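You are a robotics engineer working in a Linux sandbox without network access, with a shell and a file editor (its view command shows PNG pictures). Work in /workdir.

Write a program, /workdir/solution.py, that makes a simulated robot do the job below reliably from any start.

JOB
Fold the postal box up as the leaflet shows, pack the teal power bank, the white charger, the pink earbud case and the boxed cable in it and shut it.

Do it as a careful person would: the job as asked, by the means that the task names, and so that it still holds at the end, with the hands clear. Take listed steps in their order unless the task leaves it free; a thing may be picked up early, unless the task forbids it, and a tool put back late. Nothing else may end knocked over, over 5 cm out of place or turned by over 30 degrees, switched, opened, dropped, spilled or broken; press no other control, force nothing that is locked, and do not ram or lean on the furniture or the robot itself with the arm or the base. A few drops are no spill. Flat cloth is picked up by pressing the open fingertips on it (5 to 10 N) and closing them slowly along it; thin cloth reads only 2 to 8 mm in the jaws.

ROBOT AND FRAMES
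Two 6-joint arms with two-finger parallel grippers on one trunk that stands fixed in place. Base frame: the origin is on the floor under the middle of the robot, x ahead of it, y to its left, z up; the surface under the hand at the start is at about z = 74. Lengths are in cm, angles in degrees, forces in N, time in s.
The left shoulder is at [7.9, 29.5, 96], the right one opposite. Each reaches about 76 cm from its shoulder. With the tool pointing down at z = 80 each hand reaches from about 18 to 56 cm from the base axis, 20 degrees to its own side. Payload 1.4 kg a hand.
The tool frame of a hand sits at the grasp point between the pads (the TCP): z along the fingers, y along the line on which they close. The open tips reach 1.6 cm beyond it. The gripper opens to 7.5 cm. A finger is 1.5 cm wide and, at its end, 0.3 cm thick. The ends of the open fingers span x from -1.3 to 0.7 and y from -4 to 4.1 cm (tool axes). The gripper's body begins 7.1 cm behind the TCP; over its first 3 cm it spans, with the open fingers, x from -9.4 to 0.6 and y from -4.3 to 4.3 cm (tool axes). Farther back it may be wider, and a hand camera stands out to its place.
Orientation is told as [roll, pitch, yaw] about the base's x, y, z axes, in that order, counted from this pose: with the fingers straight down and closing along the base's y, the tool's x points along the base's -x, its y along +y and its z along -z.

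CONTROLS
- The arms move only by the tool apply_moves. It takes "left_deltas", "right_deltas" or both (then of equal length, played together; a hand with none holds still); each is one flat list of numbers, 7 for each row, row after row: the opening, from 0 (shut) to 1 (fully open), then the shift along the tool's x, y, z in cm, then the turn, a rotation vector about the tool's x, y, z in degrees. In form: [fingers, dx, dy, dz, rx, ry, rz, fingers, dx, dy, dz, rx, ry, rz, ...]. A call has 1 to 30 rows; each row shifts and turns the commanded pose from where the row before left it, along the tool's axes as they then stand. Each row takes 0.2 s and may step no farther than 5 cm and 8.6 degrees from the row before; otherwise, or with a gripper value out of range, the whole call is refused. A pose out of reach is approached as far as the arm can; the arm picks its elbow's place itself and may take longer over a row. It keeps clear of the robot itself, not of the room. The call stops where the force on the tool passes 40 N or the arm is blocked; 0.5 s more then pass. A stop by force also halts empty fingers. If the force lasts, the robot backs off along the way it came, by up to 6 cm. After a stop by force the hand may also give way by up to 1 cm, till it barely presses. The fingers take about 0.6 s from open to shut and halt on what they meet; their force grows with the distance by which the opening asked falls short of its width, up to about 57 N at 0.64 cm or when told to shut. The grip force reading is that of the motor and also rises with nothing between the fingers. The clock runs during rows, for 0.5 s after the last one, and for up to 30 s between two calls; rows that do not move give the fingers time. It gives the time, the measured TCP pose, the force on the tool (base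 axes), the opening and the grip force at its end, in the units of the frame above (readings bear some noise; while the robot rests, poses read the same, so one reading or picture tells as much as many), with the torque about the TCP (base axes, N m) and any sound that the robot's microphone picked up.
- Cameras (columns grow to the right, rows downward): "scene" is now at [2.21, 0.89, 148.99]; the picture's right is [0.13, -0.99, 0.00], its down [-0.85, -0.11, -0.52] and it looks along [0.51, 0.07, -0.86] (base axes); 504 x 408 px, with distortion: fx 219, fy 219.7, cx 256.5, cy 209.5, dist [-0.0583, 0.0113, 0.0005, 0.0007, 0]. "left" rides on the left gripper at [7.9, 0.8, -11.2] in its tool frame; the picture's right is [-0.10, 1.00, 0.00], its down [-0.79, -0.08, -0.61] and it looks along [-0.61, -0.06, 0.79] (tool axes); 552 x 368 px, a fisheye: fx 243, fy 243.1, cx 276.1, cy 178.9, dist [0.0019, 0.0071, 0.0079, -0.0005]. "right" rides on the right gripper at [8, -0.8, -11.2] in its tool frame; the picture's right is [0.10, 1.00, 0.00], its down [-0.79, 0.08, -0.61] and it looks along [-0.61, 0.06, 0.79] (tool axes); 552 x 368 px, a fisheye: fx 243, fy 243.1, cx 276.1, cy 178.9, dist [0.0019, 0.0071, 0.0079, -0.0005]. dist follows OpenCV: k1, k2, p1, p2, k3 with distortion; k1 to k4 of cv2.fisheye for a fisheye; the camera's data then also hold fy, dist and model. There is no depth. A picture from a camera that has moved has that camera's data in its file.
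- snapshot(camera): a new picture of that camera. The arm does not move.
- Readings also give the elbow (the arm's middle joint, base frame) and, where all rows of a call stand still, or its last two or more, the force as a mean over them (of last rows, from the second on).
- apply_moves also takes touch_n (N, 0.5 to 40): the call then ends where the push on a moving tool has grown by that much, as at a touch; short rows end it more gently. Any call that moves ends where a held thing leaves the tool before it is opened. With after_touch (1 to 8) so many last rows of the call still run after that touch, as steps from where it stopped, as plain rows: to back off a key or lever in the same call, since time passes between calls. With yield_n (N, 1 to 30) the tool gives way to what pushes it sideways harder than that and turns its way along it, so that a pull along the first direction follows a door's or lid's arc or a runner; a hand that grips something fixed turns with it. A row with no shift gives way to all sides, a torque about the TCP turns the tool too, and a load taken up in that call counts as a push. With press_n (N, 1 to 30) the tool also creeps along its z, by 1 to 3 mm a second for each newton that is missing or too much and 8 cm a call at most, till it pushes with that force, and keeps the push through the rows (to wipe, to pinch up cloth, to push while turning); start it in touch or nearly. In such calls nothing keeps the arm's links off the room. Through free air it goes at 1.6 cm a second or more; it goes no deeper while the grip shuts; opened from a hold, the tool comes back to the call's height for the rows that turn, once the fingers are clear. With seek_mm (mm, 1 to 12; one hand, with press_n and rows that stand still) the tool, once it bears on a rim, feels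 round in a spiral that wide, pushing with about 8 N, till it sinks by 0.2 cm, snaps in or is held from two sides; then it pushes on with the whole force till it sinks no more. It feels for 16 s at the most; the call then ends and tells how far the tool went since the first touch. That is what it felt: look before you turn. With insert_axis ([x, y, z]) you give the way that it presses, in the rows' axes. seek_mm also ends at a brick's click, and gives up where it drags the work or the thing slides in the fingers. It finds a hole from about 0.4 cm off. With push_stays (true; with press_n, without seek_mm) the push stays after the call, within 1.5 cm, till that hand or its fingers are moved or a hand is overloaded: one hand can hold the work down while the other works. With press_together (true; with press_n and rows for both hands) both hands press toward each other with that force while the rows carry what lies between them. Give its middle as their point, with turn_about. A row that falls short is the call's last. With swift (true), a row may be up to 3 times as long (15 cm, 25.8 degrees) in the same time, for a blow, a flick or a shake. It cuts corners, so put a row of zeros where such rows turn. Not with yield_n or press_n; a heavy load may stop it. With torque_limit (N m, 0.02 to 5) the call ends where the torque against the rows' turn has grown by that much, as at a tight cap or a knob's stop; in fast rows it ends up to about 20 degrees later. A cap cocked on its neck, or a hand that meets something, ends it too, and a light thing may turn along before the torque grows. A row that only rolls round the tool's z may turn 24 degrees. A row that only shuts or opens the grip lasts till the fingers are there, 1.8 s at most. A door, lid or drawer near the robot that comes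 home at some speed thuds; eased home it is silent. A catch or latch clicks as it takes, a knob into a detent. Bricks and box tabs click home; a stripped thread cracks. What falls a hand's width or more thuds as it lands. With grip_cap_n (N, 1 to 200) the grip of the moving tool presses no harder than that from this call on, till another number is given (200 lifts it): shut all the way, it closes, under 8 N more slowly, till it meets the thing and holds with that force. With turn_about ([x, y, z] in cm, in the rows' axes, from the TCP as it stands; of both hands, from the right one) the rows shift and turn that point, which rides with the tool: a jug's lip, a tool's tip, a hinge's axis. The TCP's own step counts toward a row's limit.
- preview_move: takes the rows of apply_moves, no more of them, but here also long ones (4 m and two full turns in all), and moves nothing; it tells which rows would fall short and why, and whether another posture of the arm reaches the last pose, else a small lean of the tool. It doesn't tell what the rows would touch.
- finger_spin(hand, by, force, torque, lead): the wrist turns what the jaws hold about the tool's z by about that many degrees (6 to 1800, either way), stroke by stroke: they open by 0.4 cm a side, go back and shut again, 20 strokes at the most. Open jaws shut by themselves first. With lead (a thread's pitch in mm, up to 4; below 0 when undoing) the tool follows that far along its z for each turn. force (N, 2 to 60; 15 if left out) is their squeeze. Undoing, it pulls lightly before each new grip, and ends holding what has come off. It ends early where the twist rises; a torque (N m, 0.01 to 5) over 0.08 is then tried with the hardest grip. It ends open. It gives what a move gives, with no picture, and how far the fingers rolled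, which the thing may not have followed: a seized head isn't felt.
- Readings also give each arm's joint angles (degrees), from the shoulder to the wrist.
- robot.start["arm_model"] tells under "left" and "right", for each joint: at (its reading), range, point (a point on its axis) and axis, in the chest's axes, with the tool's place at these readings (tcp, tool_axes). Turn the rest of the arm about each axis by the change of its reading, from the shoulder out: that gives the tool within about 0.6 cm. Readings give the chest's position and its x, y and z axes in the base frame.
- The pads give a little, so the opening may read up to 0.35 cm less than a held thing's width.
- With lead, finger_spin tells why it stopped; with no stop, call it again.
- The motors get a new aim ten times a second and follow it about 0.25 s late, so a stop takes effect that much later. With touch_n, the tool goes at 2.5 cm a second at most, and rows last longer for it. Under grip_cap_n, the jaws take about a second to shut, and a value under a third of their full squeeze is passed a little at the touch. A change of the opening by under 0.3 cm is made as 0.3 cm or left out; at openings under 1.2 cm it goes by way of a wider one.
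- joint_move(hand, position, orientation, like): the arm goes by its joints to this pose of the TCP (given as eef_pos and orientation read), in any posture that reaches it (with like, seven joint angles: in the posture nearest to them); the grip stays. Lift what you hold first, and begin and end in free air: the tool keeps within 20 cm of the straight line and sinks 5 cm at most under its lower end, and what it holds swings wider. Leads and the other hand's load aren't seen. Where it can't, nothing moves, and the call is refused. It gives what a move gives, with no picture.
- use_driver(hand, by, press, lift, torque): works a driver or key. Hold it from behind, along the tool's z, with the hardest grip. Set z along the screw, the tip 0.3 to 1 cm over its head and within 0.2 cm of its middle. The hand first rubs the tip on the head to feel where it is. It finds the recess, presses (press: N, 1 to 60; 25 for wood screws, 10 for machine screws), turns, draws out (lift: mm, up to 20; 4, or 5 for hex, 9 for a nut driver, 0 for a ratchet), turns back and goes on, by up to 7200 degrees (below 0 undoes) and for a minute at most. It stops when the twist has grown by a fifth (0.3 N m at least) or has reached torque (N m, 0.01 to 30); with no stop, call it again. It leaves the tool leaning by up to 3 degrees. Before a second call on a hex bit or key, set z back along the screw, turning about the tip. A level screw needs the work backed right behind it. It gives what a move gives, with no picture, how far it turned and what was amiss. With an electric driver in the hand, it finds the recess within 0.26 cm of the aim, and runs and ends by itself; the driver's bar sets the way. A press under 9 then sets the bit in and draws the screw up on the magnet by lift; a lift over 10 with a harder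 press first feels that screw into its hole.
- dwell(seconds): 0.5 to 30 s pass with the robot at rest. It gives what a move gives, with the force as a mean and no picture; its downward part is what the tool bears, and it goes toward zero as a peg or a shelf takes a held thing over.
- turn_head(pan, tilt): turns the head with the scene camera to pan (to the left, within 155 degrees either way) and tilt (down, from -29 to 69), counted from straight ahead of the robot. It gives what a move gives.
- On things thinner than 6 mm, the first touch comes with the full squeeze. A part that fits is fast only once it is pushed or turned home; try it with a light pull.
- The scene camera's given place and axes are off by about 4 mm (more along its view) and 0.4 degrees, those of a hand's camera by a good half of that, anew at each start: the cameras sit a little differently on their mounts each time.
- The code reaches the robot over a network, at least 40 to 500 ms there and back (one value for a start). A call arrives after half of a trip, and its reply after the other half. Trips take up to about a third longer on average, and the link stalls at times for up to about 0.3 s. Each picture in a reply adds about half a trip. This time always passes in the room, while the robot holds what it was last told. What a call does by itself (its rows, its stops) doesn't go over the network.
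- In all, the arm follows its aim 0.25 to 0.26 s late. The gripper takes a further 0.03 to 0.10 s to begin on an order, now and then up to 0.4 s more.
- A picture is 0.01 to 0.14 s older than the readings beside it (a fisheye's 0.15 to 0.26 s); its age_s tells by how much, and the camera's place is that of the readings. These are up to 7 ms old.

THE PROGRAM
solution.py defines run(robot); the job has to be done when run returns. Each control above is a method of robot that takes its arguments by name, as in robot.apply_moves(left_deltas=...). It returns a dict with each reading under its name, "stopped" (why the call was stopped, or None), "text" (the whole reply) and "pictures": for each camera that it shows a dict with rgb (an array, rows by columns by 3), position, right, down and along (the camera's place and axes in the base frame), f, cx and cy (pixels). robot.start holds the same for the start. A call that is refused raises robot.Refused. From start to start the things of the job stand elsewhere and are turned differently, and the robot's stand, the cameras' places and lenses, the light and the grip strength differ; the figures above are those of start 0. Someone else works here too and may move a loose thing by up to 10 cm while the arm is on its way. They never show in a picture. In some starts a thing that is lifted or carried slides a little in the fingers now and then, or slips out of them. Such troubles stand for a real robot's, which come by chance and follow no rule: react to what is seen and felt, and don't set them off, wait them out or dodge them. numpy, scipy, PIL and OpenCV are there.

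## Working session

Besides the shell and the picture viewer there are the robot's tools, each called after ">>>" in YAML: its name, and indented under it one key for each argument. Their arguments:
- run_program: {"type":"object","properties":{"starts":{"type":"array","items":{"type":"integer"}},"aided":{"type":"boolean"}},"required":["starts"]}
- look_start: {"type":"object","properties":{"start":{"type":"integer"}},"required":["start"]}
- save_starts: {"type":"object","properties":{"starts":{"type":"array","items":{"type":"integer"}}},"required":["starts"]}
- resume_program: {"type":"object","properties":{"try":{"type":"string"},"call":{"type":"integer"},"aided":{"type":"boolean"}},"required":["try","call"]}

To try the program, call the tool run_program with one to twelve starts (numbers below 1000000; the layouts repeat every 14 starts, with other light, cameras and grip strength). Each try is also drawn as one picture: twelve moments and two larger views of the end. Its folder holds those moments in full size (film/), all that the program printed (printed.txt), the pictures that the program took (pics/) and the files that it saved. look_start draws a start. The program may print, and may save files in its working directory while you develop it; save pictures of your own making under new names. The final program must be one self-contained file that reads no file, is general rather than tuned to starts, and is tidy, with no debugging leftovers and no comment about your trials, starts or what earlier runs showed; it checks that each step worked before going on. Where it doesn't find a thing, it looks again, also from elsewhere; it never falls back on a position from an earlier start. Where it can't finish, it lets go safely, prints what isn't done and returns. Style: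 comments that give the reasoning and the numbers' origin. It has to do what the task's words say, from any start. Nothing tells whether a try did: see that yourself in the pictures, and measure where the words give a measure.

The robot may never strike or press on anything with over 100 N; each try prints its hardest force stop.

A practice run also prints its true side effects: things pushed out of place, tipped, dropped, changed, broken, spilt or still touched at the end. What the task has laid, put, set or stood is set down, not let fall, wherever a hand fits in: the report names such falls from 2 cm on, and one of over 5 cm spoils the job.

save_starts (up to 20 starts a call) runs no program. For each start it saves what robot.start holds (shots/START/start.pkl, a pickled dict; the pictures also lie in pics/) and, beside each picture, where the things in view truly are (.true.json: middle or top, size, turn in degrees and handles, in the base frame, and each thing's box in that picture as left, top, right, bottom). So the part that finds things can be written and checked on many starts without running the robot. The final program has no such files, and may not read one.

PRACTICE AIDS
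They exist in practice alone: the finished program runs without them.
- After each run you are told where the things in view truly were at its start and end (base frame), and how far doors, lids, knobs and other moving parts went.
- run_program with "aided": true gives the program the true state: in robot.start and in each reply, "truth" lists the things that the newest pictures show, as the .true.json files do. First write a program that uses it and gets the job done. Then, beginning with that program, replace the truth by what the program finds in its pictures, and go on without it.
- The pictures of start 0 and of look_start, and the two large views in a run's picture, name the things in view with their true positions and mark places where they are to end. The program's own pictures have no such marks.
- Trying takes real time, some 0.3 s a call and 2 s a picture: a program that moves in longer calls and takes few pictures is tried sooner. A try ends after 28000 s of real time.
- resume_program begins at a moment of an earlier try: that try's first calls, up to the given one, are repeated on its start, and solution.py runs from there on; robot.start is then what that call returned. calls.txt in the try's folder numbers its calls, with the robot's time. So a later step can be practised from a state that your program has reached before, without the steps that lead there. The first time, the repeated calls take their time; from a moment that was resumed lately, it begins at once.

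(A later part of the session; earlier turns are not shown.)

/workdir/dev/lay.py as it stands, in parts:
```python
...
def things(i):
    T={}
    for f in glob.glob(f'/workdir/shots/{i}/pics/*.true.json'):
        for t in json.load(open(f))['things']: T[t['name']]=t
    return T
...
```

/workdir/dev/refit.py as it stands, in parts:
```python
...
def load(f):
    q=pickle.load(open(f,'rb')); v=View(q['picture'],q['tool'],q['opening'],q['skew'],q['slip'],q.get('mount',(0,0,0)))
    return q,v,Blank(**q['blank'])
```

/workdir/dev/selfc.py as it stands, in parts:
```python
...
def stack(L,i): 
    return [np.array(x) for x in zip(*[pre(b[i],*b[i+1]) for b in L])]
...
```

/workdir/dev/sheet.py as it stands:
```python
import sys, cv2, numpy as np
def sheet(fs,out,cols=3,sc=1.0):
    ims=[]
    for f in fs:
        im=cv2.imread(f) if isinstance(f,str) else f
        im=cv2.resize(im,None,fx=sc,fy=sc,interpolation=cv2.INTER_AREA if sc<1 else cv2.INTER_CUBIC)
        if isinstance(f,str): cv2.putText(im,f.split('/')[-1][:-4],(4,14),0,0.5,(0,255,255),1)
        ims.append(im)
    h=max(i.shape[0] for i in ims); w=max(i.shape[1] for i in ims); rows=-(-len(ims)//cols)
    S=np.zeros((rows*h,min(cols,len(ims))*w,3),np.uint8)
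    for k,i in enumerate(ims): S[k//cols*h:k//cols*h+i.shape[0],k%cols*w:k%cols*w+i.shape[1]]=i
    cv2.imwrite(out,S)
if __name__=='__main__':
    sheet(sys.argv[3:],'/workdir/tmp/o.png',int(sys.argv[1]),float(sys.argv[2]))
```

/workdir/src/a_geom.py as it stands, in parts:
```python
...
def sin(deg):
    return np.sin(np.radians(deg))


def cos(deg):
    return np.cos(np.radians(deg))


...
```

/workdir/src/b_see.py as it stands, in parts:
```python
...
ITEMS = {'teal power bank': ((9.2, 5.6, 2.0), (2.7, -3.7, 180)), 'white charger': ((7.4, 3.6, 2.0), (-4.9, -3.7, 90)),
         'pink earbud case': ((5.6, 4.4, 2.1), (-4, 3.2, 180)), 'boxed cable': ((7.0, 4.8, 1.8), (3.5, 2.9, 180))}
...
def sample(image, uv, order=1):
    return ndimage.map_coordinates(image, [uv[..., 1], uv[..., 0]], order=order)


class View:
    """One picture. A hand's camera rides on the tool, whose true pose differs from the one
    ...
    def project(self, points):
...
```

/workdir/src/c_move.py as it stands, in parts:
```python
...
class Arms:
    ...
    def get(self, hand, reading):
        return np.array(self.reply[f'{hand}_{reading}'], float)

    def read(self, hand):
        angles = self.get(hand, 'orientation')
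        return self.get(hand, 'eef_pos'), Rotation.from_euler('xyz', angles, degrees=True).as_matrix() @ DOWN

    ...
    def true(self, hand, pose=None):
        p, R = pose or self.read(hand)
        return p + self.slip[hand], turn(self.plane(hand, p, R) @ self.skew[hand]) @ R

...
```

```bash
cd /workdir; cat src/d_crease.py src/k_job.py src/p_pack.py
```

```text
# ---------------------------------------------------------------- creasing
# Card springs back by about half, so a flap that has to stand upright is first folded nearly
# flat. One hand does that: its inner finger holds the card down behind the crease, its outer
# finger takes the flap's edge, and the hand rolls inward while the jaws close.

NOTCH = 0.31            # the smallest change of the opening that the gripper makes


def springs_back_to(peak):
    """Where a crease comes to rest after a bend to `peak` degrees (measured on this card)."""
    return max(0., 0.64 * (peak - 17))


def straddle(out, side, roll, lean=0.):
    """Tool axes with the jaws across a crease whose flap points along `out`: rolled inward
    about the crease by `roll`, leaning along it by `lean`; `side` picks the outer finger."""
    y = side * out
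    return turn(np.cross(out, Z) * roll) @ turn(out * lean) @ np.c_[np.cross(Z, y), y, -Z]


def corner(radius, angle, inset, roll):
    """A point of the flap's outer face from the inner fingertip: along the jaws, and up the fingers."""
    x = radius * cos(angle) + CARD / 2 * sin(angle) + inset
    z = radius * sin(angle) - CARD / 2 * (1 + cos(angle))
    return x * cos(roll) + z * sin(roll), z * cos(roll) - x * sin(roll)


class Foothold:
    """A hand whose inner fingertip is pressed on one spot of the card and stays there, while
    the hand rolls, spins and closes about it."""

    def __init__(self, arms, hand, blank, spot, out, side, opening, roll=0., lean=0.):
        self.arms, self.hand, self.blank, self.side = arms, hand, blank, side
        self.spot, self.out, self.opening, self.roll, self.lean = np.array([*spot[:2], CARD]), out, opening, roll, lean
        self.depth, self.push, self.borne = 0., 0., 1.      # borne: the inner finger's share of the push

    def pose(self, lift=0., push=0.):
        R = self.blank.axes() @ straddle(self.out, self.side, self.roll, self.lean)
        # a rolled finger stands on its back edge, 0.3 cm behind the pad
        heel = self.blank.world(self.spot - 0.28 * self.out + lift * Z)
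        p = heel - R @ [0, -self.side * (self.opening / 2 + 0.28), TIP] + 0.75 * abs(sin(self.lean)) * Z
        load = heel + R[:, 1] * self.side * self.opening * (1 - self.borne)
        return (*pushing(self.hand, p, R, load, -Z * push), self.opening)

    def felt(self):
        return self.arms.get(self.hand, 'ft_force')[2]

    def bear(self, push):
        """Go to the present pose, pushing down with `push`. Gives the squeeze."""
        # the arm yields upward by 1 cm for about 45 N
        self.depth += np.clip((self.push - self.felt()) / 45, -0.3, 0.3) if self.push else 0.
        self.push = push
        stopped = self.arms.move({self.hand: [self.pose(-self.depth, push)]})
        note(self)  #D
        if stopped:
            raise Trouble('the hand was stopped')
        return self.squeeze()

    def squeeze(self):
        """The outer pad's force. The jaws give 1 cm for 62 N, and on a rolled hand half of
        what the inner finger bears along them helps to close them."""
        give = self.arms.get(self.hand, 'gripper_width') - self.arms.opening[self.hand]
        grip = self.arms.get(self.hand, 'grip_force')
        return (grip if grip > 1 else min(62 * give, 0.)) + self.felt() * sin(max(self.roll, 0)) / 2

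    def land(self, push, over):
        self.arms.travel(self.hand, *self.arms.raised(self.hand, *self.pose()[:2], over), self.opening, over)
        self.arms.move({self.hand: [self.pose(1.)]}, step=1.5)
        self.arms.move({self.hand: [self.pose(), self.pose(0, 0.7 * push)]}, step=0.3)
        self.push = push
        for _ in range(7):
            if abs(self.felt() - push) < 3:
                break
            self.bear(push)
        NOTE[1:] = [f'z{self.depth:.1f}']  #D

    def level(self):
        """Roll till both fingertips bear, as the torque about the TCP tells."""
        stride, last = 1.2, 0
        for _ in range(7):
            push, twist = (self.blank.axes().T @ self.arms.get(self.hand, k) for k in ('ft_force', 'ft_torque'))
            share = 0.5 - (100 * twist @ np.cross(self.out, Z) - TIP * push @ self.out) / (max(push[2], 5) * self.opening)
            if 0.25 < share < 0.8:
                break
            way = 1 if share < 0.5 else -1
            stride /= 2 if way == -last or 0.1 < share < 0.9 else 1
            self.roll, last = self.roll + way * stride, way
            self.depth += np.radians(way * stride) * self.opening / 2
            self.bear(self.push)
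            NOTE[-1] = f'({self.roll:.1f})'  #D

    def most_roll(self):
        """How far the wrist can roll here, with some degrees to spare."""
        now, best = self.roll, 20
        for self.roll in range(22, 58, 2):
            if min(self.arms.ease(self.hand, *self.pose(0.3, push)) for push in (0, 24)) < 3:
                break
            best = self.roll
        self.roll = now
        return best

    def rise(self, over):
        self.arms.move({self.hand: [self.pose(0.3), (*self.arms.raised(self.hand, *self.pose()[:2], over), None)]}, step=2.5)

    def leave(self, path, over):
        """Let go by way of `path`, open the jaws, and roll back while rising."""
        self.opening, self.roll = SPAN, min(self.roll, self.most_roll() - 6)
        path = path + [self.pose(-self.depth, 6), self.pose(0.3)]
        self.roll = min(self.roll, 5.)
        self.arms.move({self.hand: path + [(*self.arms.raised(self.hand, *self.pose()[:2], over), SPAN)]}, step=2.5)


def lift_flap(foot, length, angle, inset):
    """Raise a flap by its edge, to about upright at best. Gives its angle and the inset.

    Up to about 40 degrees from the pad the edge sticks to it, so it is carried by rolling;
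    beyond that it slides up the pad as the jaws close, with next to no grip force."""
    most, reach = foot.most_roll(), corner(length, angle, 0, 0)[0]
    # A closing step that makes the inner finger skid shakes the edge down a little. While the
    # edge is at the very tip, the stroke must get by on one hard squeeze.
    low = length * sin(angle) < 0.7
    foot.bear(7)
    foot.opening = min(foot.opening - NOTCH, reach + inset - 0.05)
    foot.bear(7)
    squeeze = foot.bear(17 if low else 24)
    for _ in range(4 if angle < 36 else 0):
        if squeeze > (9 if low else 3.5):
            break
        foot.opening -= NOTCH
        squeeze = foot.bear(foot.push)
    if angle < 36:
        inset = foot.arms.get(foot.hand, 'gripper_width') - reach
    on_pad, foot.borne, angles = corner(length, angle, inset, foot.roll)[1], 1., np.arange(0., 100.)
    slack = 0.
    while angle < (84 if foot.roll < 20 else 78) and foot.opening > 3:
        # far rolled, friction in the jaws hides the squeeze: go by how the span has shrunk
        closing = squeeze < (7 if low else 4.5) if foot.roll < 20 or low else slack > 0.12
        if closing and low or foot.roll >= most:
            break
        if closing:
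            foot.opening -= NOTCH
            foot.roll = min(most, foot.roll + (2.5 if angle - foot.roll < 45 and foot.roll > 1 else 0))
        else:
            foot.roll = min(most, foot.roll + (6 if squeeze > 10 else 3.5))
        squeeze, width = foot.bear(24), foot.arms.get(foot.hand, 'gripper_width')
        if closing and squeeze < 4.5 and angle - foot.roll > 33:
            angle = max(angle, angles[corner(length, angles, inset, foot.roll)[0] > width].max(initial=0))
            on_pad = corner(length, angle, inset, foot.roll)[1]
        else:
            height = on_pad * cos(foot.roll) + width * sin(foot.roll) + 0.2
            angle = max(angle, np.degrees(np.arcsin(min(height / length, 0.997))))
            if closing or foot.roll < 20:
                inset = min(inset, (width - corner(length, angle, 0, foot.roll)[0]) / cos(foot.roll))
        slack = width - corner(length, angle, inset, foot.roll)[0]
        NOTE[-1] += f'~{angle:.0f};'  #D
    return angle, inset


def fold_over(foot, length, angle, inset, peak):
    """Push a raised flap over: first the outer pad bears on its edge, then the fingertip on its
    face, at about 0.6 of its length. Gives the angle reached and the way back."""
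    most, back = min(foot.most_roll(), 42), []
    for aim in np.arange(angle + 1, peak + 1):
        x, z = corner(0.62 * length, max(aim, 115), inset, 0)
        roll = min(most, np.degrees(np.arctan2(z, x)), max(foot.roll, aim - 68), foot.roll + 8)
        if aim - roll < 90:
            width = corner(length, aim, inset, roll)[0]
        elif aim > 160:
            width = np.hypot(x, z)
        else:
            width = (inset * sin(aim) + CARD / 2 * (1 + cos(aim))) / sin(aim - roll)
        if aim - roll > 90 and corner(length, aim, inset, roll)[0] < 0.6:
            break       # the edge would meet the inner finger
        if width < foot.opening - NOTCH or abs(roll - foot.roll) > 6 and aim > 120 or aim + 1 > peak:
            foot.roll, foot.opening = roll, width if width < foot.opening - NOTCH else foot.opening
            foot.borne = np.interp(aim, [110, 175], [1, 0.5])
            if foot.bear(22) > 22:
                break
            angle = aim
            back.insert(0, (aim, foot.pose(-foot.depth, 10), foot.roll))
            NOTE[-1] += f'~{angle:.0f};'  #D
    back = [step for step in back if step[0] > 110][1::2]
    if back:
        foot.roll, foot.opening = back[-1][2], back[-1][1][2]
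    return angle, [step[1] for step in back]


# Flaps that are creased on the table: the point of the crease where the hand works, the
# flap's length, which finger is the outer one, and how far it is bent in the end.
FLAPS = {'near side': ((-9.15, -4), 4.85, 1, 142), 'far side': ((9.15, -4), 4.85, -1, 142),
         'near wing': ((-8.74, -23), 3.96, 1, 172), 'far wing': ((8.74, -23), 3.96, 1, 172),
         'tuck': ((0, -29.8), 4.1, -1, 104), 'inner wall': ((-1, 13.8), 4.82, 1, 0)}

# The outer fingertip's way round an ear's hinge: inward of it, beyond it, roll and lean.
EAR_WALK = [(-1.3, 2.6, 2, 0), (-0.4, 3.6, 2, 0), (0.7, 3.8, 2, 0), (1.8, 3.6, 2, 0), (2.8, 3.2, 2, 0), (3.5, 2.6, 3, 0), (4, 1.6, 7, 0),
            (4.2, 0.5, 10, 0), (4.1, -0.5, 13, 5), (3.9, -1.4, 15, 10), (3.4, -2.1, 17, 15), (2.9, -2.6, 18, 20), (2.2, -3.1, 19, 22)]

# ---------------------------------------------------------------- the job

class Job:
    def __init__(self, robot):
        self.robot, self.arms, self.blank = robot, Arms(robot), None
        self.spot = None        # where on the table the folding is done

    def find_blank(self):
        view = View(self.robot.snapshot(camera='scene')['pictures']['scene'])
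        if self.blank is None:
            blank, _ = search(view, Blank(43, -13, 0), 16, range(-30, 31, 3))
        else:
            blank, _ = search(view, self.blank, 12, range(-12, 13, 4))
        self.blank, share = fit(view, blank, reaches=(5, 3, 3))
        seen('scene', view, self.blank, share)  #D

    def look(self, hand, loose=None, first=False):
        """Place the blank afresh, as the hand's own camera sees it."""
        view = self.arms.view(hand)
        if first:
            blank, share = fit(view, self.blank, loose, 0.6, 0.5, 4., (28, 20, 14, 9, 5, 3, 3))
        else:
            near, _ = search(view, self.blank, 4, (-4, 0, 4))
            if 'postal box' in TRUTH: near = Blank(*TRUTH['postal box']['centre'][:2], TRUTH['postal box']['yaw'] % 360 - 180, self.blank.bent)  #D
            blank, share = fit(view, near, loose, reaches=(20, 14, 9, 5, 3, 3))
        seen(hand, view, blank, share, loose)  #D
        self.blank = blank
        self.arms.learn(hand, view)
        return share

    def stroke(self, name, hand='right'):
        """Bend one flap further, with one hand."""
        out, (crease, length, side, peak) = np.array([*PANELS[name][2], 0.]), FLAPS[name]
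        angle = start = max(self.angle(name), 0.)
        height, reach = length * sin(start), corner(length, start, 0, 0)[0]
        # close to the crease the span from the inner finger to the edge hardly changes
        inset = 1.0 if height < 0.7 else min(7.0 - reach, length + 0.9)
        opening = min(SPAN, inset + reach + 0.6 + start / 60)
        roll = -np.degrees(CARD / opening) if start < 50 else 2.
        foot = Foothold(self.arms, hand, self.blank, [*crease, 0] - out * inset, out, side, opening, roll)
        foot.borne, back = 0.5 if start < 50 else 1., []
        NOTE[:] = [f'{name} from {start:.1f} d{inset:.1f}']; DEV['flap'] = name.replace('inner wall', 'wall top,inner wall')  #D
        try:
            foot.land(17, height + 1.5)
            if start < 50:
                foot.level()
                angle, inset = lift_flap(foot, length, start, inset)
            if angle - foot.roll > 44 and foot.roll < 20:
                angle, back = fold_over(foot, length, angle, inset, peak)
        except Trouble:
            pass        # the next look tells what came of it
        foot.leave(back, length + 1)
        self.blank.bent[name.replace('inner wall', 'wall top')] = max(start, springs_back_to(angle))
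        log(*NOTE, f'peak {angle:.0f}')  #D

    def inspect(self, name, hand='right', spread=8., inward=6.):
        """Look at a flap from the inside, where its edge stands out against the table."""
        out, (crease, length, side, _) = np.array([*PANELS[name][2], 0.]), FLAPS[name]
        R = self.blank.axes() @ straddle(out, side, 0)
        spot = self.blank.world(np.array([*crease, 2]) - out * inward)
        self.arms.travel(hand, *self.arms.raised(hand, spot, R, 7), SPAN, clear=7)
        cheat(self)  #D
        return self.look(hand, {name: spread})

    def drag(self, x, y, hand='right'):
        """Slide the blank: the fingertips hold on card better than card does on the table."""
        by = np.array([x - self.blank.x, y - self.blank.y, 0])
        foot = Foothold(self.arms, hand, self.blank, (-2, -4), X, -1, 3.)
        foot.borne = 0.5
        NOTE[:] = ['drag']; DEV['flap'] = 'floor'  #D
        foot.land(10, 7)
        foot.blank = self.blank = Blank(x, y, self.blank.yaw, self.blank.bent)
        self.arms.move({hand: [foot.pose(-foot.depth, 10)]}, step=1.)
        foot.rise(7)
        log(*NOTE, by.round(1))  #D

    def place(self, x, y, yaw, hand='right'):
        """Move and turn the blank by its raised near side."""
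        angle = self.blank.bent['near side']

        def grip(blank, rise, opening):
            R = blank.axes() @ straddle(-X, 1, angle - 90)
            return blank.world([-9.15 - 3.6 * cos(angle), -2, 3.6 * sin(angle)]) + rise * Z, R, opening

        goal = Blank(x, y, yaw, self.blank.bent)
        self.arms.travel(hand, *grip(self.blank, 3.5, 3.), clear=6)
        self.arms.move({hand: [grip(self.blank, 0, 3.)]}, step=1.5)
        self.arms.move({hand: [grip(self.blank, 0, 0)]}, still=3)
        self.arms.move({hand: [grip(self.blank, 0.3, 0), grip(goal, 0.3, 0), grip(goal, 0, 0)]}, step=1.5, angle=3)
        self.arms.move({hand: [grip(goal, 0, 3.)]}, still=2)
        self.arms.move({hand: [grip(goal, 4.5, 3.)]}, step=2.5)
        self.blank = goal

    def angle(self, name):
        return self.blank.bent[name] + self.blank.bent['wall top'] * (name == 'inner wall')

    def crease(self, name, enough):
        """Bend a flap stroke by stroke till it stays at `enough` degrees."""
        self.inspect(name, spread=0.1)
        for _ in range(18):
            if self.angle(name) >= enough:
                return
            if np.hypot(*(self.spot - [self.blank.x, self.blank.y])) > 2.5:
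                self.drag(*self.spot)
                self.inspect(name, spread=0.1)
            self.stroke(name)
            expected = self.blank.bent[name]  #D
            self.inspect(name, spread=0.1)
            log(f'      -> {self.angle(name):.0f} expected {expected:.0f}')  #D
        if self.angle(name) < enough:
            raise Trouble(f'the {name} does not stay bent')

    def park(self, hand):
        self.arms.travel(hand, np.array([30., 1.1 * SHOULDER[hand][1], 93.]), DOWN, SPAN)

    def fold_ear(self, name, hand='right'):
        """With the inner fingertip on the card just beyond the ear's sweep, walk the outer one
        round the ear's hinge. For an ear that is already bent, the whole figure lies further on."""
        end, which, _ = name.split()
        su, sv = 1 if end == 'far' else -1, 1 if which == 'front' else -1
        tilt, start = cos(self.blank.bent[end + ' side']), self.blank.bent[name]

        def walk(side, ahead):
            """A finger is a wedge with one upright edge. That edge leads at first; later the
            hand leans so that neither edge touches the ear close to its hinge."""
            def spot(a, b):
                a, b = a * cos(ahead) + b * sin(ahead), b * cos(ahead) - a * sin(ahead)
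                return np.array([su * (9.15 + 4 * tilt - a), sv * (8.31 + b), 0])

            angles = ahead + np.degrees(np.arctan2(*np.array(EAR_WALK)[:, :2].T))
            heel, feet = spot(6.2, 2.5), []
            for a, b, roll, lean in EAR_WALK[max(0, np.sum(angles < start - 18) - 1):np.sum(angles < 162) + 1]:
                reach = spot(a, b) - heel
                feet.append(Foothold(self.arms, hand, self.blank, heel, unit(reach), side,
                                     min(SPAN, np.linalg.norm(reach) / cos(roll)), roll,
                                     -side * (lean if side == -su * sv else 40 - lean)))
            return feet

        def room(feet):
            return min(10, *(self.arms.ease(hand, *foot.pose()) for foot in feet)) - 0.5 * feet[0].side * su * sv

        aheads = [a for a in range(25, 86, 10) if a < start + 8] or [0]
        feet = max((walk(side, ahead) for ahead in aheads for side in (1, -1)), key=room)
        if DEV.get('dry'): return round(room(feet)), feet[0].side, feet[0].spot[:2].round(1), len(feet)  #D
        NOTE[:] = [f'{name} side {feet[0].side} {room(feet):.0f} {feet[0].spot[:2].round(1)}']; DEV['flap'] = name  #D
        foot, back = feet[0], []
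        foot.land(18, 6)
        for step in feet[1:]:
            foot.out, foot.opening, foot.roll, foot.lean = step.out, step.opening, step.roll, step.lean
            foot.bear(18)
            back.insert(0, foot.pose(-foot.depth, 18))
        # the ear follows the finger back: a flap that snaps free overshoots
        back = back[1:7]
        self.arms.move({hand: back + [(*self.arms.raised(hand, *back[-1][:2], 6.5), None)]}, step=2.5)
        log(*NOTE, '->', tell(name, end + ' side'))  #D

    # ------------------------------------------------------------ packing

    def locate(self, name):
        self.robot.snapshot(camera='scene'); t = TRUTH[name]  #D
        return np.array(t['centre']), t['yaw'] + 90  #D

    def draw_nearer(self, name, centre, yaw):
        """Hook a leaning finger over a thing's far top edge and slide it toward the shoulder."""
        (length, width, height), away = ITEMS[name][0], (centre - SHOULDER['left']) * [1, 1, 0]
        out, depth = max(((turn(Z * (yaw + a))[:, 0], width if a % 180 else length) for a in range(0, 360, 90)), key=lambda way: way[0] @ away)
        hook = centre + (height / 2 - 0.6) * Z + (depth / 2 + 1.2) * out
        poses = [(hook - TIP * R[:, 2], R) for lean in (50, 57, 64) for side in (1, -1) for R in [straddle(out, side, lean)]]
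        p, R = max(poses, key=lambda pose: min(8, *(self.arms.ease('left', pose[0] + up * Z, pose[1]) for up in (0, 3))))
        far = min(16., np.linalg.norm(away) - 46)
        self.arms.travel('left', p + 3 * Z, R, 0, clear=5)
        lag = self.arms.settle('left', p + 2 * Z, R, 0)
        path = [(*pushing('left', p - d * out + lag, R, hook - d * out, -9 * Z), 0) for d in np.linspace(0, far, 5)]
        self.arms.move({'left': [(p + lag, R, 0)] + path}, step=0.8)
        self.arms.move({'left': [(p - (far - 1) * out + 5 * Z, R, 0)]}, step=2)

    def pack_one(self, name):
        (length, width, height), (u, v, facing) = ITEMS[name]

        def over(point, heading, rise):
            """The wedge-shaped fingers fit between the walls best when pitched by 20 degrees."""
            R = turn(Z * (heading - 180)) @ turn(-Y * 20) @ DOWN
            return point + rise * Z - TIP * R[:, 2], R

        for _ in range(3):
            centre, yaw = self.locate(name)
            foot = centre - (height / 2 - 0.55) * Z
            room, heading = max((min(self.arms.ease('left', *over(foot, k, r)) for r in (0, 6)), k) for k in (yaw, yaw + 180))
            if room > 4:
                break
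            self.draw_nearer(name, centre, yaw)
        a = self.arms
        a.travel('left', *over(foot, heading, 6), SPAN, clear=7)
        keep(self, name + ' above')  #D
        lag = a.settle('left', *over(foot, heading, 2.5), SPAN)
        keep(self, name + ' close')  #D
        a.settle('left', *over(foot, heading, 0), SPAN, lag)
        p, R = a.goal('left')
        a.move({'left': [(p, R, 0)]}, still=6, grip_cap_n=22)
        a.move({'left': [(p + 3 * Z, R, 0)]}, step=1.5)
        slot, heading = self.blank.world([u, v, CARD + 0.55]), facing + self.blank.yaw
        a.travel('left', *over(slot, heading, 6.5), 0, clear=7.3)
        keep(self, name + ' over')  #D
        lag = a.settle('left', *over(slot, heading, 5.5), 0)
        a.settle('left', *over(slot, heading, 0.2), 0, lag)
        p, R = a.goal('left')
        a.move({'left': [(p, R, width + 0.7)]}, still=3)
        a.move({'left': [(p + 7 * Z, R, None)]}, step=1.5)
        a.move({'left': [(p + 7 * Z, R, SPAN)]}, grip_cap_n=200)
        keep(self, name + ' left')  #D
        log(name, self.blank.local(self.locate(name)[0]))  #D

    def pack(self):
        for name in sorted(ITEMS, key=lambda name: np.linalg.norm(self.locate(name)[0] - SHOULDER['left'])):
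            self.pack_one(name)
```

>>> resume_program:
  try: "runs/073_start0"
  call: 1933
  aided: true

```text
start 0: the program ran to its end; ended at 1766 s after 63 calls; force stops 0; side effects: none; picture: runs/077_start0/film.png
truly, at the start (base frame, cm): postal box middle [42.1, -12.9, 74.1], turned 176.0 degrees; teal power bank middle [62.7, 11.8, 75.7], turned 148.0 degrees; postal box inside top [42.0, -13.1, 74.3], turned 176.0 degrees; white charger middle [55.9, 16.0, 75.7], turned 148.0 degrees; pink earbud case middle [49.6, 20.0, 75.7], turned 148.0 degrees; boxed cable middle [42.8, 24.2, 75.6], turned 148.0 degrees; postal box right side middle [30.5, -12.1, 74.1], turned to 0.0 degrees (shut 90.0, open 0.0); postal box right front ear middle [31.3, -0.9, 74.1], turned to -0.0 degrees (shut 90.0, open 0.0); postal box front wall middle [42.8, -1.8, 74.1], turned to -0.0 degrees (shut 90.0, open 0.0); postal box wall top middle [43.0, 0.9, 74.1], turned to -0.0 degrees (shut 90.0, open 0.0); postal box inner wall middle [43.2, 3.6, 74.1], turned to 0.0 degrees (shut 90.0, open 0.0); postal box right back ear middle [29.8, -23.1, 74.1], turned to 0.0 degrees (shut 90.0, open 0.0); postal box back wall middle [41.3, -23.9, 74.1], turned to -0.0 degrees (shut 90.0, open 0.0); work tray middle [52.9, 18.4, 74.3], turned 148.0 degrees; postal box left side middle [53.6, -13.7, 74.1], turned to 0.0 degrees (shut 90.0, open 0.0); postal box left front ear middle [54.4, -2.5, 74.1], turned to -0.0 degrees (shut 90.0, open 0.0)
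truly, at the end (base frame, cm): postal box inside top [36.1, -6.3, 74.3], turned 180.0 degrees; postal box wall top middle [36.2, 2.2, 79.0], turned to 84.5 degrees (shut 90.0, open 0.0); postal box front wall middle [36.2, 2.6, 76.6], turned to 89.4 degrees (shut 90.0, open 0.0); postal box inner wall middle [36.2, 1.9, 76.7], turned to 94.6 degrees (shut 90.0, open 0.0); postal box back wall middle [36.1, -14.9, 76.6], turned to 87.6 degrees (shut 90.0, open 0.0); postal box right back ear middle [29.6, -14.4, 76.6], turned to 89.7 degrees (shut 90.0, open 0.0); postal box lid middle [36.1, -6.8, 78.6], turned to 94.7 degrees (shut 90.0, open 0.0); postal box right lid wing middle [27.6, -6.5, 76.8], turned to 96.5 degrees (shut 90.0, open 0.0); postal box right side middle [27.0, -6.0, 76.6], turned to 89.6 degrees (shut 90.0, open 0.0); postal box left side middle [45.3, -6.2, 76.6], turned to 89.6 degrees (shut 90.0, open 0.0); work tray middle [52.9, 18.4, 74.3], turned 148.0 degrees; box leaflet middle [73.4, -21.8, 87.3], turned -76.0 degrees
truly, parts that move: postal box right side turns from 90 (shut) to 0 (open) degrees: 0 at the start, 0 to 89.6 on the way, 89.6 at the end; postal box right front ear turns from 90 (shut) to 0 (open) degrees: -0 at the start, -0 to 89.6 on the way, 89.6 at the end; postal box front wall turns from 90 (shut) to 0 (open) degrees: -0 at the start, -0 to 89.4 on the way, 89.4 at the end; postal box wall top turns from 90 (shut) to 0 (open) degrees: -0 at the start, -0 to 84.5 on the way, 84.5 at the end; postal box inner wall turns from 90 (shut) to 0 (open) degrees: 0 at the start, 0 to 94.6 on the way, 94.6 at the end; postal box right back ear turns from 90 (shut) to 0 (open) degrees: 0 at the start, 0 to 93.1 on the way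, 89.7 at the end; postal box back wall turns from 90 (shut) to 0 (open) degrees: -0 at the start, -0 to 90.6 on the way, 87.6 at the end; postal box left side turns from 90 (shut) to 0 (open) degrees: 0 at the start, 0 to 89.6 on the way, 89.6 at the end
  v1 l 0.79 at 36.0,-6.8,-0 err[-0.1 -0.5 -0.2] [ 0.1 -1.1 -1.6] [0.  0.  0.2]
low 91,63,41 | 97,95 | 93,90 [-1. -3.  2.] [-0.  0.  0.] [36.1, -5.9] 0
  v2 l 0.88 at 35.8,-6.3,-1 err[-0.3 -0.4 -0.8] [ 0.1 -1.2 -1.4] [ 0.  0. -0.]
look 91,63,41 | 97,95 | 93,90 [-1. -2.  2.] [ 0. -0. -1.] [36.1, -5.9] 0
([-0.1, 6.3, 8.4], array([ 0.2, -0.6,  0.1])) 85,72,102 | 97,95 | 89,90 [ 0. -2.  2.] [-2.  4. -0.] [36.1, -6.3] 0
(20, [-0.1, 6.4, 7.8]) 85,74,103 | 97,95 | 89,90 [ 1. -4.  4.] [-2.  2.  0.] [36.1, -6.3] 0
(15, [-0.1, 6.7, 6.7]) 86,77,102 | 97,95 | 89,90 [ 1. -4.  4.] [-1.  2.  1.] [36.1, -6.2] 0
(10, [-0.1, 7.0, 5.8]) 86,80,98 | 97,95 | 89,90 [-1. -5.  8.] [ 0.  3. -0.] [36.1, -6.2] 0
7 86,81,98 | 97,95 | 89,90 [-1. -6. 12.] [-0.  2. -1.] [36.1, -6.2] 0
left off 86,81,91 | 96,95 | 89,90 [-0. -4.  6.] [ 2.  0. -0.] [36.1, -6.1] 0
pressed 88,94,85 | 96,95 | 90,90 [ 2. -2. 10.] [ 0.  0. -0.] [36.1, -6.1] 0
off 88,95,85 | 96,95 | 90,90 [ 2. -0. -0.] [ 1. -0. -1.] [36.1, -6.1] 0
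later 88,95,85 | 96,95 | 90,90 [ 2. -0. -0.] [ 1. -0. -1.] [36.1, -6.1] 0
```

View /workdir/runs/077_start0/film.png

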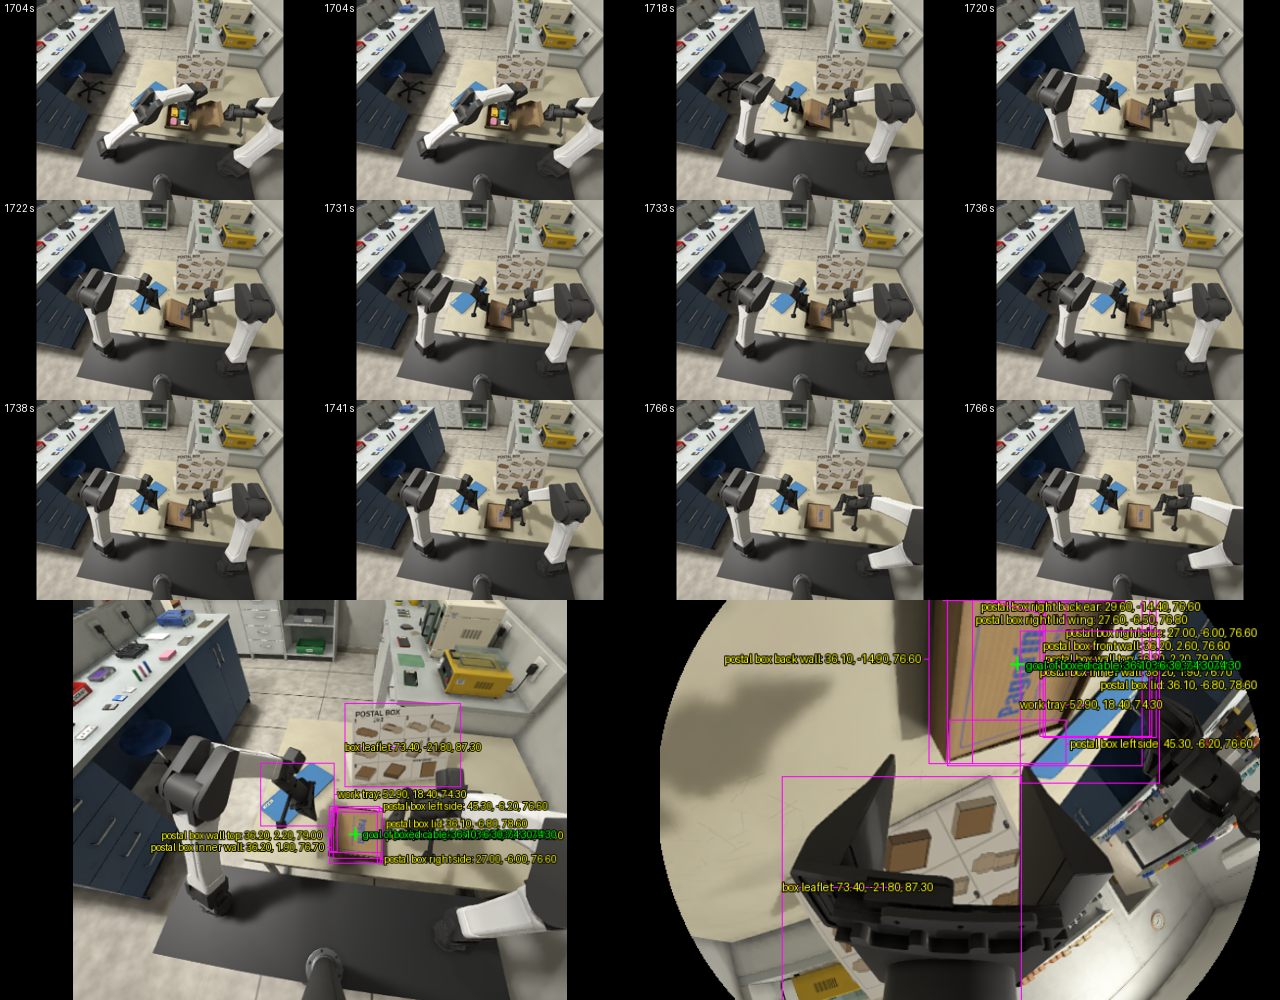

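```bash
cd /workdir; cat dev/lay.py; cat dev/off.py; ls shots/0 shots/0/pics; python - <<'E'
import json,glob
for s in range(14):
    f=glob.glob(f'shots/{s}/pics/*scene.true.json')[0]
    t=json.load(open(f)); t=t['things'] if isinstance(t,dict) else t
    print(s,[(x['name'][:9],x.get('centre'),x.get('yaw')) for x in t if 'postal box ' not in x['name'] and x['name'][:4] not in('whit','pink','teal','boxe')])
E
```

```text
import json,glob,numpy as np
def things(i):
    T={}
    for f in glob.glob(f'/workdir/shots/{i}/pics/*.true.json'):
        for t in json.load(open(f))['things']: T[t['name']]=t
    return T
if __name__=='__main__':
  for i in range(14):
    T=things(i); b=T['postal box']; tr=T.get('work tray')
    s=f"{i:2d} box {b['centre'][:2]} {(b['yaw'])%360-180:4.0f} tray {tr['centre'][:2] if tr else None} {tr['yaw'] if tr else ''} "
    for n in ('teal power bank','white charger','pink earbud case','boxed cable'):
        s+=f" {n[:4]} {T[n]['centre'][:2] if n in T else None}"
    s+=' '+str([(n,T[n]['centre'],T[n].get('yaw'),T[n].get('size')) for n in T if not n.startswith('postal') and n not in('teal power bank','white charger','pink earbud case','boxed cable','work tray')])
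    print(s, b['size'])
import glob
exec(''.join(open(f).read() for f in sorted(glob.glob('/workdir/src/*.py'))))
np.set_printoptions(suppress=True,precision=1,linewidth=200,legacy='1.25')
def fake(B):
    job=Job.__new__(Job); a=Arms.__new__(Arms); job.arms=a; job.blank=B
    a.skew={h:np.zeros(3) for h in SHOULDER}; a.slip={h:np.zeros(3) for h in SHOULDER}; return job
shots/0:
pics
start.pkl

shots/0/pics:
000_left.json
000_left.png
000_left.true.json
000_right.json
000_right.png
000_right.true.json
000_scene.json
000_scene.png
000_scene.true.json
0 [('postal bo', [42.1, -12.9, 74.1], 176.0), ('work tray', [52.9, 18.4, 74.3], 148.0)]
1 [('postal bo', [35.1, -6.6, 74.1], -164.0)]
2 [('postal bo', [35.9, -11.2, 74.1], -159.0)]
3 [('postal bo', [48.0, -6.6, 74.1], -178.0), ('work tray', [61.2, 25.6, 74.3], 24.0)]
4 [('postal bo', [44.1, -13.5, 74.1], 174.0), ('work tray', [49.5, 18.2, 74.3], 169.0)]
5 [('postal bo', [49.1, -19.5, 74.1], 158.0), ('work tray', [47.7, 14.9, 74.3], 148.0)]
6 [('postal bo', [45.8, -15.0, 74.1], -178.0)]
7 [('postal bo', [44.7, -15.3, 74.1], 162.0)]
8 [('postal bo', [37.4, -21.5, 74.1], 167.0)]
9 [('postal bo', [44.7, -12.9, 74.1], 174.0), ('work tray', [49.8, 19.9, 74.3], 163.0)]
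10 [('postal bo', [50.4, -7.2, 74.1], -177.0), ('work tray', [48.4, 27.2, 74.3], -29.0)]
11 [('postal bo', [52.5, -20.7, 74.1], 173.0)]
12 [('postal bo', [47.2, -18.1, 74.1], -168.0), ('work tray', [53.5, 13.9, 74.3], 160.0)]
13 [('postal bo', [36.2, -5.5, 74.1], -178.0), ('work tray', [48.6, 24.1, 74.3], 155.0)]
```

```bash
cd /workdir; cat > dev/rect.py <<'E'
exec(open('/workdir/dev/off.py').read())
import pickle,sys
def start(i): return pickle.load(open(f'/workdir/shots/{i}/start.pkl','rb'))
if __name__=='__main__':
  ims=[]
  for i in map(int,sys.argv[1:]):
    v=View(start(i)['pictures']['scene'])
    xs,ys=np.arange(95,10,-.35),np.arange(60,-65,-.35)
    g=np.stack([*np.meshgrid(xs,ys,indexing='ij'),np.full((len(xs),len(ys)),74.)],-1)
    uv=v.project(g); im=np.stack([sample(v.rgb[...,c],uv) for c in (2,1,0)],-1).astype(np.uint8).copy()
    for x in (20,30,40): cv2.line(im,(0,int((95-x)/.35)),(12,int((95-x)/.35)),(0,0,255),1)
    cv2.putText(im,str(i),(5,15),0,.5,(0,0,255),2); ims.append(im)
  while len(ims)%4: ims.append(ims[0]*0)
  cv2.imwrite('/workdir/tmp/o.png',np.vstack([np.hstack(ims[k:k+4]) for k in range(0,len(ims),4)]))
E
python dev/rect.py 0 1 2 3 4 5 6 7 8 9 10 11 12 13; python dev/lay.py | cut -c1-230
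```

```text
 0 box [42.1, -12.9]   -4 tray [52.9, 18.4] 148.0  teal [62.7, 11.8] whit [55.9, 16.0] pink [49.6, 20.0] boxe [42.8, 24.2] [] [18.3, 17.3, 0.3]
 1 box [35.1, -6.6]   16 tray None   teal [55.1, 28.7] whit [47.3, 27.3] pink [40.0, 26.1] boxe [32.1, 24.8] [] [18.3, 17.3, 0.3]
 2 box [35.9, -11.2]   21 tray None   teal [39.8, 27.6] whit [47.0, 24.1] pink [53.6, 20.8] boxe [60.8, 17.3] [] [18.3, 17.3, 0.3]
 3 box [48.0, -6.6]    2 tray [61.2, 25.6] 24.0  teal [50.2, 21.2] whit [57.5, 24.5] pink [64.3, 27.4] boxe [71.6, 30.6] [] [18.3, 17.3, 0.3]
 4 box [44.1, -13.5]   -6 tray [49.5, 18.2] 169.0  teal [61.0, 15.6] whit [53.1, 17.0] pink [45.9, 18.5] boxe [38.0, 20.1] [] [18.3, 17.3, 0.3]
 5 box [49.1, -19.5]  -22 tray [47.7, 14.9] 148.0  teal [57.5, 8.3] whit [50.6, 12.5] pink [44.4, 16.5] boxe [37.6, 20.8] [] [18.3, 17.3, 0.3]
 6 box [45.8, -15.0]    2 tray None   teal [52.9, 14.8] whit [60.8, 15.6] pink [68.2, 16.1] boxe [76.2, 16.8] [] [18.3, 17.3, 0.3]
 7 box [44.7, -15.3]  -18 tray None   teal [32.6, 18.9] whit [40.5, 20.3] pink [47.8, 21.4] boxe [55.7, 22.7] [] [18.3, 17.3, 0.3]
 8 box [37.4, -21.5]  -13 tray None   teal [68.8, 14.3] whit [60.9, 12.8] pink [53.6, 11.7] boxe [45.7, 10.3] [] [18.3, 17.3, 0.3]
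 9 box [44.7, -12.9]   -6 tray [49.8, 19.9] 163.0  teal [60.9, 16.0] whit [53.3, 18.3] pink [46.2, 20.6] boxe [38.6, 23.0] [] [18.3, 17.3, 0.3]
10 box [50.4, -7.2]    3 tray [48.4, 27.2] -29.0  teal [38.3, 33.2] whit [45.3, 29.4] pink [51.8, 25.8] boxe [58.8, 22.0] [] [18.3, 17.3, 0.3]
11 box [52.5, -20.7]   -7 tray None   teal [68.8, 9.2] whit [60.8, 9.4] pink [53.5, 9.8] boxe [45.5, 10.1] [] [18.3, 17.3, 0.3]
12 box [47.2, -18.1]   12 tray [53.5, 13.9] 160.0  teal [64.5, 9.5] whit [57.0, 12.1] pink [50.0, 14.7] boxe [42.5, 17.4] [] [18.3, 17.3, 0.3]
13 box [36.2, -5.5]    2 tray [48.6, 24.1] 155.0  teal [59.1, 18.7] whit [51.8, 22.0] pink [45.1, 25.3] boxe [37.9, 28.7] [] [18.3, 17.3, 0.3]
```

View /workdir/tmp/o.png

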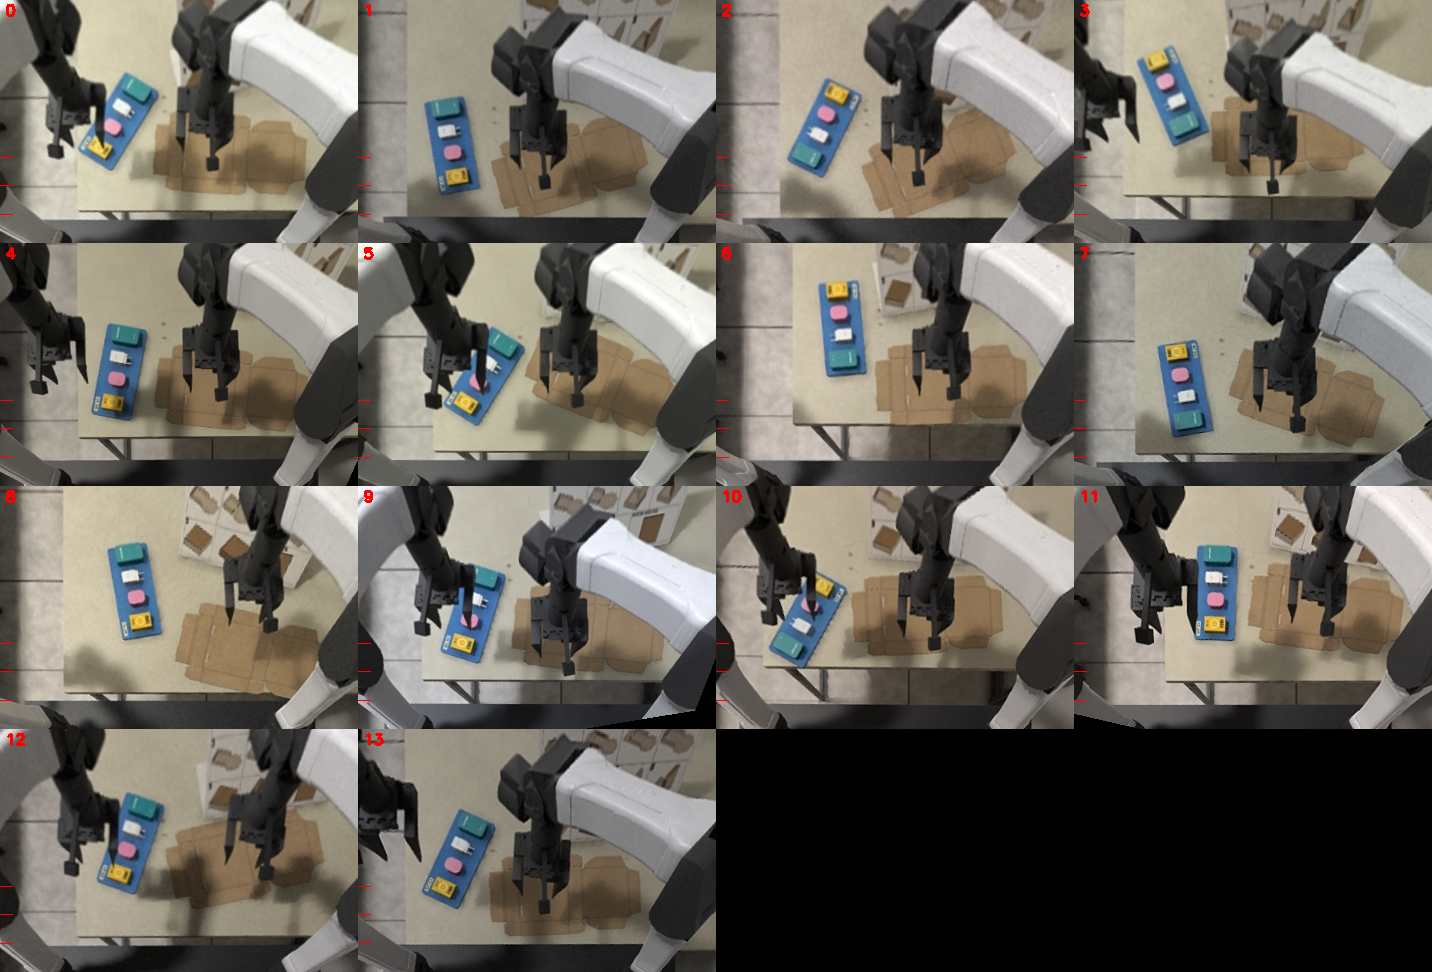

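```bash
cd /workdir; ls runs/049_start0 | head -20 | tr '\n' ' '; for r in 049 052 061 072 073; do f=$(ls runs/${r}_start0/*.py 2>/dev/null | head -1); [ -n "$f" ] && { echo "== $r"; sed -n '/^def run(/,$p' $f | cut -c1-220 | head -30; }; done; cat dev/tsee.py | head -30
```

```text
calls.txt film film.png pics printed.txt solution.py v001.jpg v001.pkl v002.jpg v002.pkl v003.jpg v003.pkl v004.jpg v004.pkl v005.jpg v005.pkl v006.jpg v006.pkl v007.jpg v007.pkl == 049
def run(robot):
    job = Job(Spy(robot)); job.find_blank(); job.look('right', first=True); DEV.update(quiet=True)
    for n in ('near side', 'far side'):
        job.crease(n, 80)
    tall()
== 052
def run(robot):
    job = resumed(robot)
    for k in range(3):
        job.inspect('inner wall', spread=0.1, inward=2)
        if job.blank.bent['inner wall'] + job.blank.bent['wall top'] > 17: break
        job.stroke('inner wall')
    for n in ('near front ear', 'far front ear'):
        job.inspect(n.split()[0] + ' side', spread=0.1, inward=9)
        job.fold_ear(n)
    job.inspect('inner wall', spread=0.1, inward=2); tall()
== 061
def run(robot):
    job = resumed(robot); a = job.arms; a.skew['left'] = np.array([.9, -1., -1.6]); a.slip['left'] = np.array([-.1, 0, -.1]); job.blank = Blank(37.7, -18.9, -.7, job.blank.bent)
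    def at(o, z, lean, w, u=-2.5, finger=-1, F=0 * Z):
        R = job.blank.axes() @ straddle(Y, 1, -lean); pt = job.blank.world([u, 8.64 + o, z])
        return (*pushing('left', pt - R @ [0, finger * w / 2, TIP], R, pt, job.blank.axes() @ F), w)
    a.move({'left': [at(-.7, 6.5, 5, 0)]}, still=3)
    for z in (5.2, 4.6, 4.0, 3.5):
        a.move({'left': [at(-.7, z, 5, 0)]}, step=.5); state(job, z); print([l[:80] for l in a.reply['text'].split('\n') if ':' not in l or l.split(':')[0].split('_')[0] not in ('left', 'right', 'clock')][:6] if z == 4 e
    a.move({'left': [at(-.7, 7, 5, 0), at(-2, 11, 20, SPAN)]}); state(job, 'off')
    p, R = a.goal('right'); a.move({'right': [(p + 9 * Z, R, SPAN)]}); state(job, 'off')
== 072
def run(robot):
    job = resumed(robot); a = job.arms; DEV['steps'] = False; a.skew['left'] = np.array([.9, -1., -1.6]); DEV['maxstops'] = 4
    job.blank.bent.update({'front wall': 89, 'wall top': 83, 'inner wall': 96, 'near front ear': 90, 'far front ear': 90})
    job.spot = np.array([39., -13.]); job.park('left')
    job.bring(39, -13, -5); job.crease('tuck', 44)
    for n in ('near wing', 'far wing'): job.crease(n, 88)
    job.bring(39, -13, -5); job.fold_ears('back', 86)
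    job.bring(37, -8, 0); job.raise_back(); log('calls', job.robot.calls)
    job.pack(); log('calls', job.robot.calls); job.shut()
    robot.dwell(seconds=10); lidstate(job, 'later')
== 073
def run(robot):
    job = resumed(robot); a = job.arms; DEV['steps'] = False; a.skew['left'] = np.array([.9, -1., -1.6]); DEV['maxstops'] = 4
    job.blank.bent.update({'front wall': 89, 'wall top': 83, 'inner wall': 96, 'near front ear': 90, 'far front ear': 90})
    job.spot = np.array([39., -13.])

    for n in ('far wing',): job.crease(n, 88)
    job.bring(39, -13, -5); job.fold_ears('back', 86)
    job.bring(37, -8, 0); job.raise_back(); log('calls', job.robot.calls)
    job.pack(); log('calls', job.robot.calls); job.shut()
    robot.dwell(seconds=10); lidstate(job, 'later')
import sys,json,pickle,time; sys.path.insert(0,'/workdir/dev')
exec(open('/workdir/src/a_geom.py').read()); exec(open('/workdir/src/b_see.py').read())
from sheet import sheet
def draw(view,blank):
    im=view.rgb[:,:,::-1].astype(np.uint8).copy()
    for p,_,_ in blank.rims():
        for q in view.project(p): 
            if abs(q).max()<2000: cv2.circle(im,(int(round(q[0])),int(round(q[1]))),0,(255,120,0),-1)
    keep,face,uv,ac=silhouette(view,blank); miss,found=edges(view,uv,ac,3)
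    for q,m,f in zip(uv,miss,found): cv2.circle(im,(int(round(q[0])),int(round(q[1]))),1,(0,255,0) if f and abs(m)<1.5 else (0,0,255),-1)
    return im
if __name__=='__main__':
  ims=[]
  for i in range(14):
    d=pickle.load(open(f'shots/{i}/start.pkl','rb')); t0=time.time()
    b=[t for t in json.load(open(f'shots/{i}/pics/000_scene.true.json'))['things'] if t['name']=='postal box'][0]
    v=View(d['pictures']['scene']); B,area=search(v,Blank(43,-13,0),16,range(-30,31,3)); s0=(B.x,B.y,B.yaw)
    B,sh=fit(v,B,reaches=(5,3,3))
    tr=np.array([*b['centre'][:2],(b['yaw'])%360-180])
    out=f"{i} area {area:.0f} search {(np.array(s0)-tr).round(1)} fit {(np.array([B.x,B.y,B.yaw])-tr).round(2)} {sh:.2f}"
    R=Rotation.from_euler('xyz',d['right_orientation'],degrees=True).as_matrix()@DOWN
    w=View(d['pictures']['right'],(np.array(d['right_eef_pos']),R))
    B2,sh=fit(w,B,shift=0.6,twist=0.5,skew=4,reaches=(28,20,14,9,5,3,3))
    print(out,'| hand',(np.array([B2.x,B2.y,B2.yaw])-tr).round(2),w.skew.round(1),w.slip.round(2),round(sh,2),round(time.time()-t0,2))
    if i in(0,5,9): ims+=[draw(v,B),draw(w,B2)]
  sheet(ims[::2]+ims[1::2],'tmp/o.png',3)
```

```bash
cd /workdir; df -h . | tail -1; du -sh runs; cat > tmp/a.py <<'E'
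exec(open('/workdir/dev/rect.py').read().split("if __name__")[0])
from lay import things
for i in range(14):
    v=View(start(i)['pictures']['scene']); T=things(i)
    xs,ys=np.arange(12,42,.25),np.arange(-30,12,1.)
    g=np.stack([*np.meshgrid(xs,ys,indexing='ij'),np.full((len(xs),len(ys)),74.)],-1)
    L=sample(v.light,v.project(g)); d=np.median(L[6:]-L[:-6],axis=1)
    out=f"{i} edge {xs[3+np.argmax(d)]:.1f} {d.max():.2f} second {np.sort(d[(d==ndimage.maximum_filter1d(d,15))])[-2]:.2f}"
    for n in ITEMS:
        c=np.array(T[n]['centre'])+[0,0,1]; uv=v.project(c+np.array([[a,b,0] for a in(-1,0,1) for b in (-1,0,1)]))
        out+=f" {n[:4]} {np.median([sample(v.rgb[...,k],uv) for k in range(3)],axis=1).round().astype(int)}"
    c=(np.array(T['white charger']['centre'])+T['pink earbud case']['centre'])/2; a=np.radians(T['white charger']['yaw']); c[2]=74.7
    uv=v.project(np.array([c+s*np.array([-np.sin(a),np.cos(a),0]) for s in(-5.5,5.5,5)])); out+=f" tray {np.median([sample(v.rgb[...,k],uv) for k in range(3)],axis=1).round().astype(int)}"
    uv=v.project(np.array([[x,y,74] for x in range(35,70,3) for y in range(-10,20,3)])); out+=f" table {np.percentile([sample(v.rgb[...,k],uv) for k in range(3)],80,axis=1).round().astype(int)}"
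    print(out)
E
PYTHONPATH=dev python tmp/a.py
```

```text
/dev/vda        252G  2.7G   79G   4% /
1.4G	runsTraceback (most recent call last):
  File "/workdir/tmp/a.py", line 1, in <module>
    exec(open('/workdir/dev/rect.py').read().split("if __name__")[0])
    ~~~~^^^^^^^^^^^^^^^^^^^^^^^^^^^^^^^^^^^^^^^^^^^^^^^^^^^^^^^^^^^^^
  File "<string>", line 1, in <module>
  File "<string>", line 2, in <module>
  File "<string>", line 1, in <module>
ModuleNotFoundError: No module named 'cv2'
```

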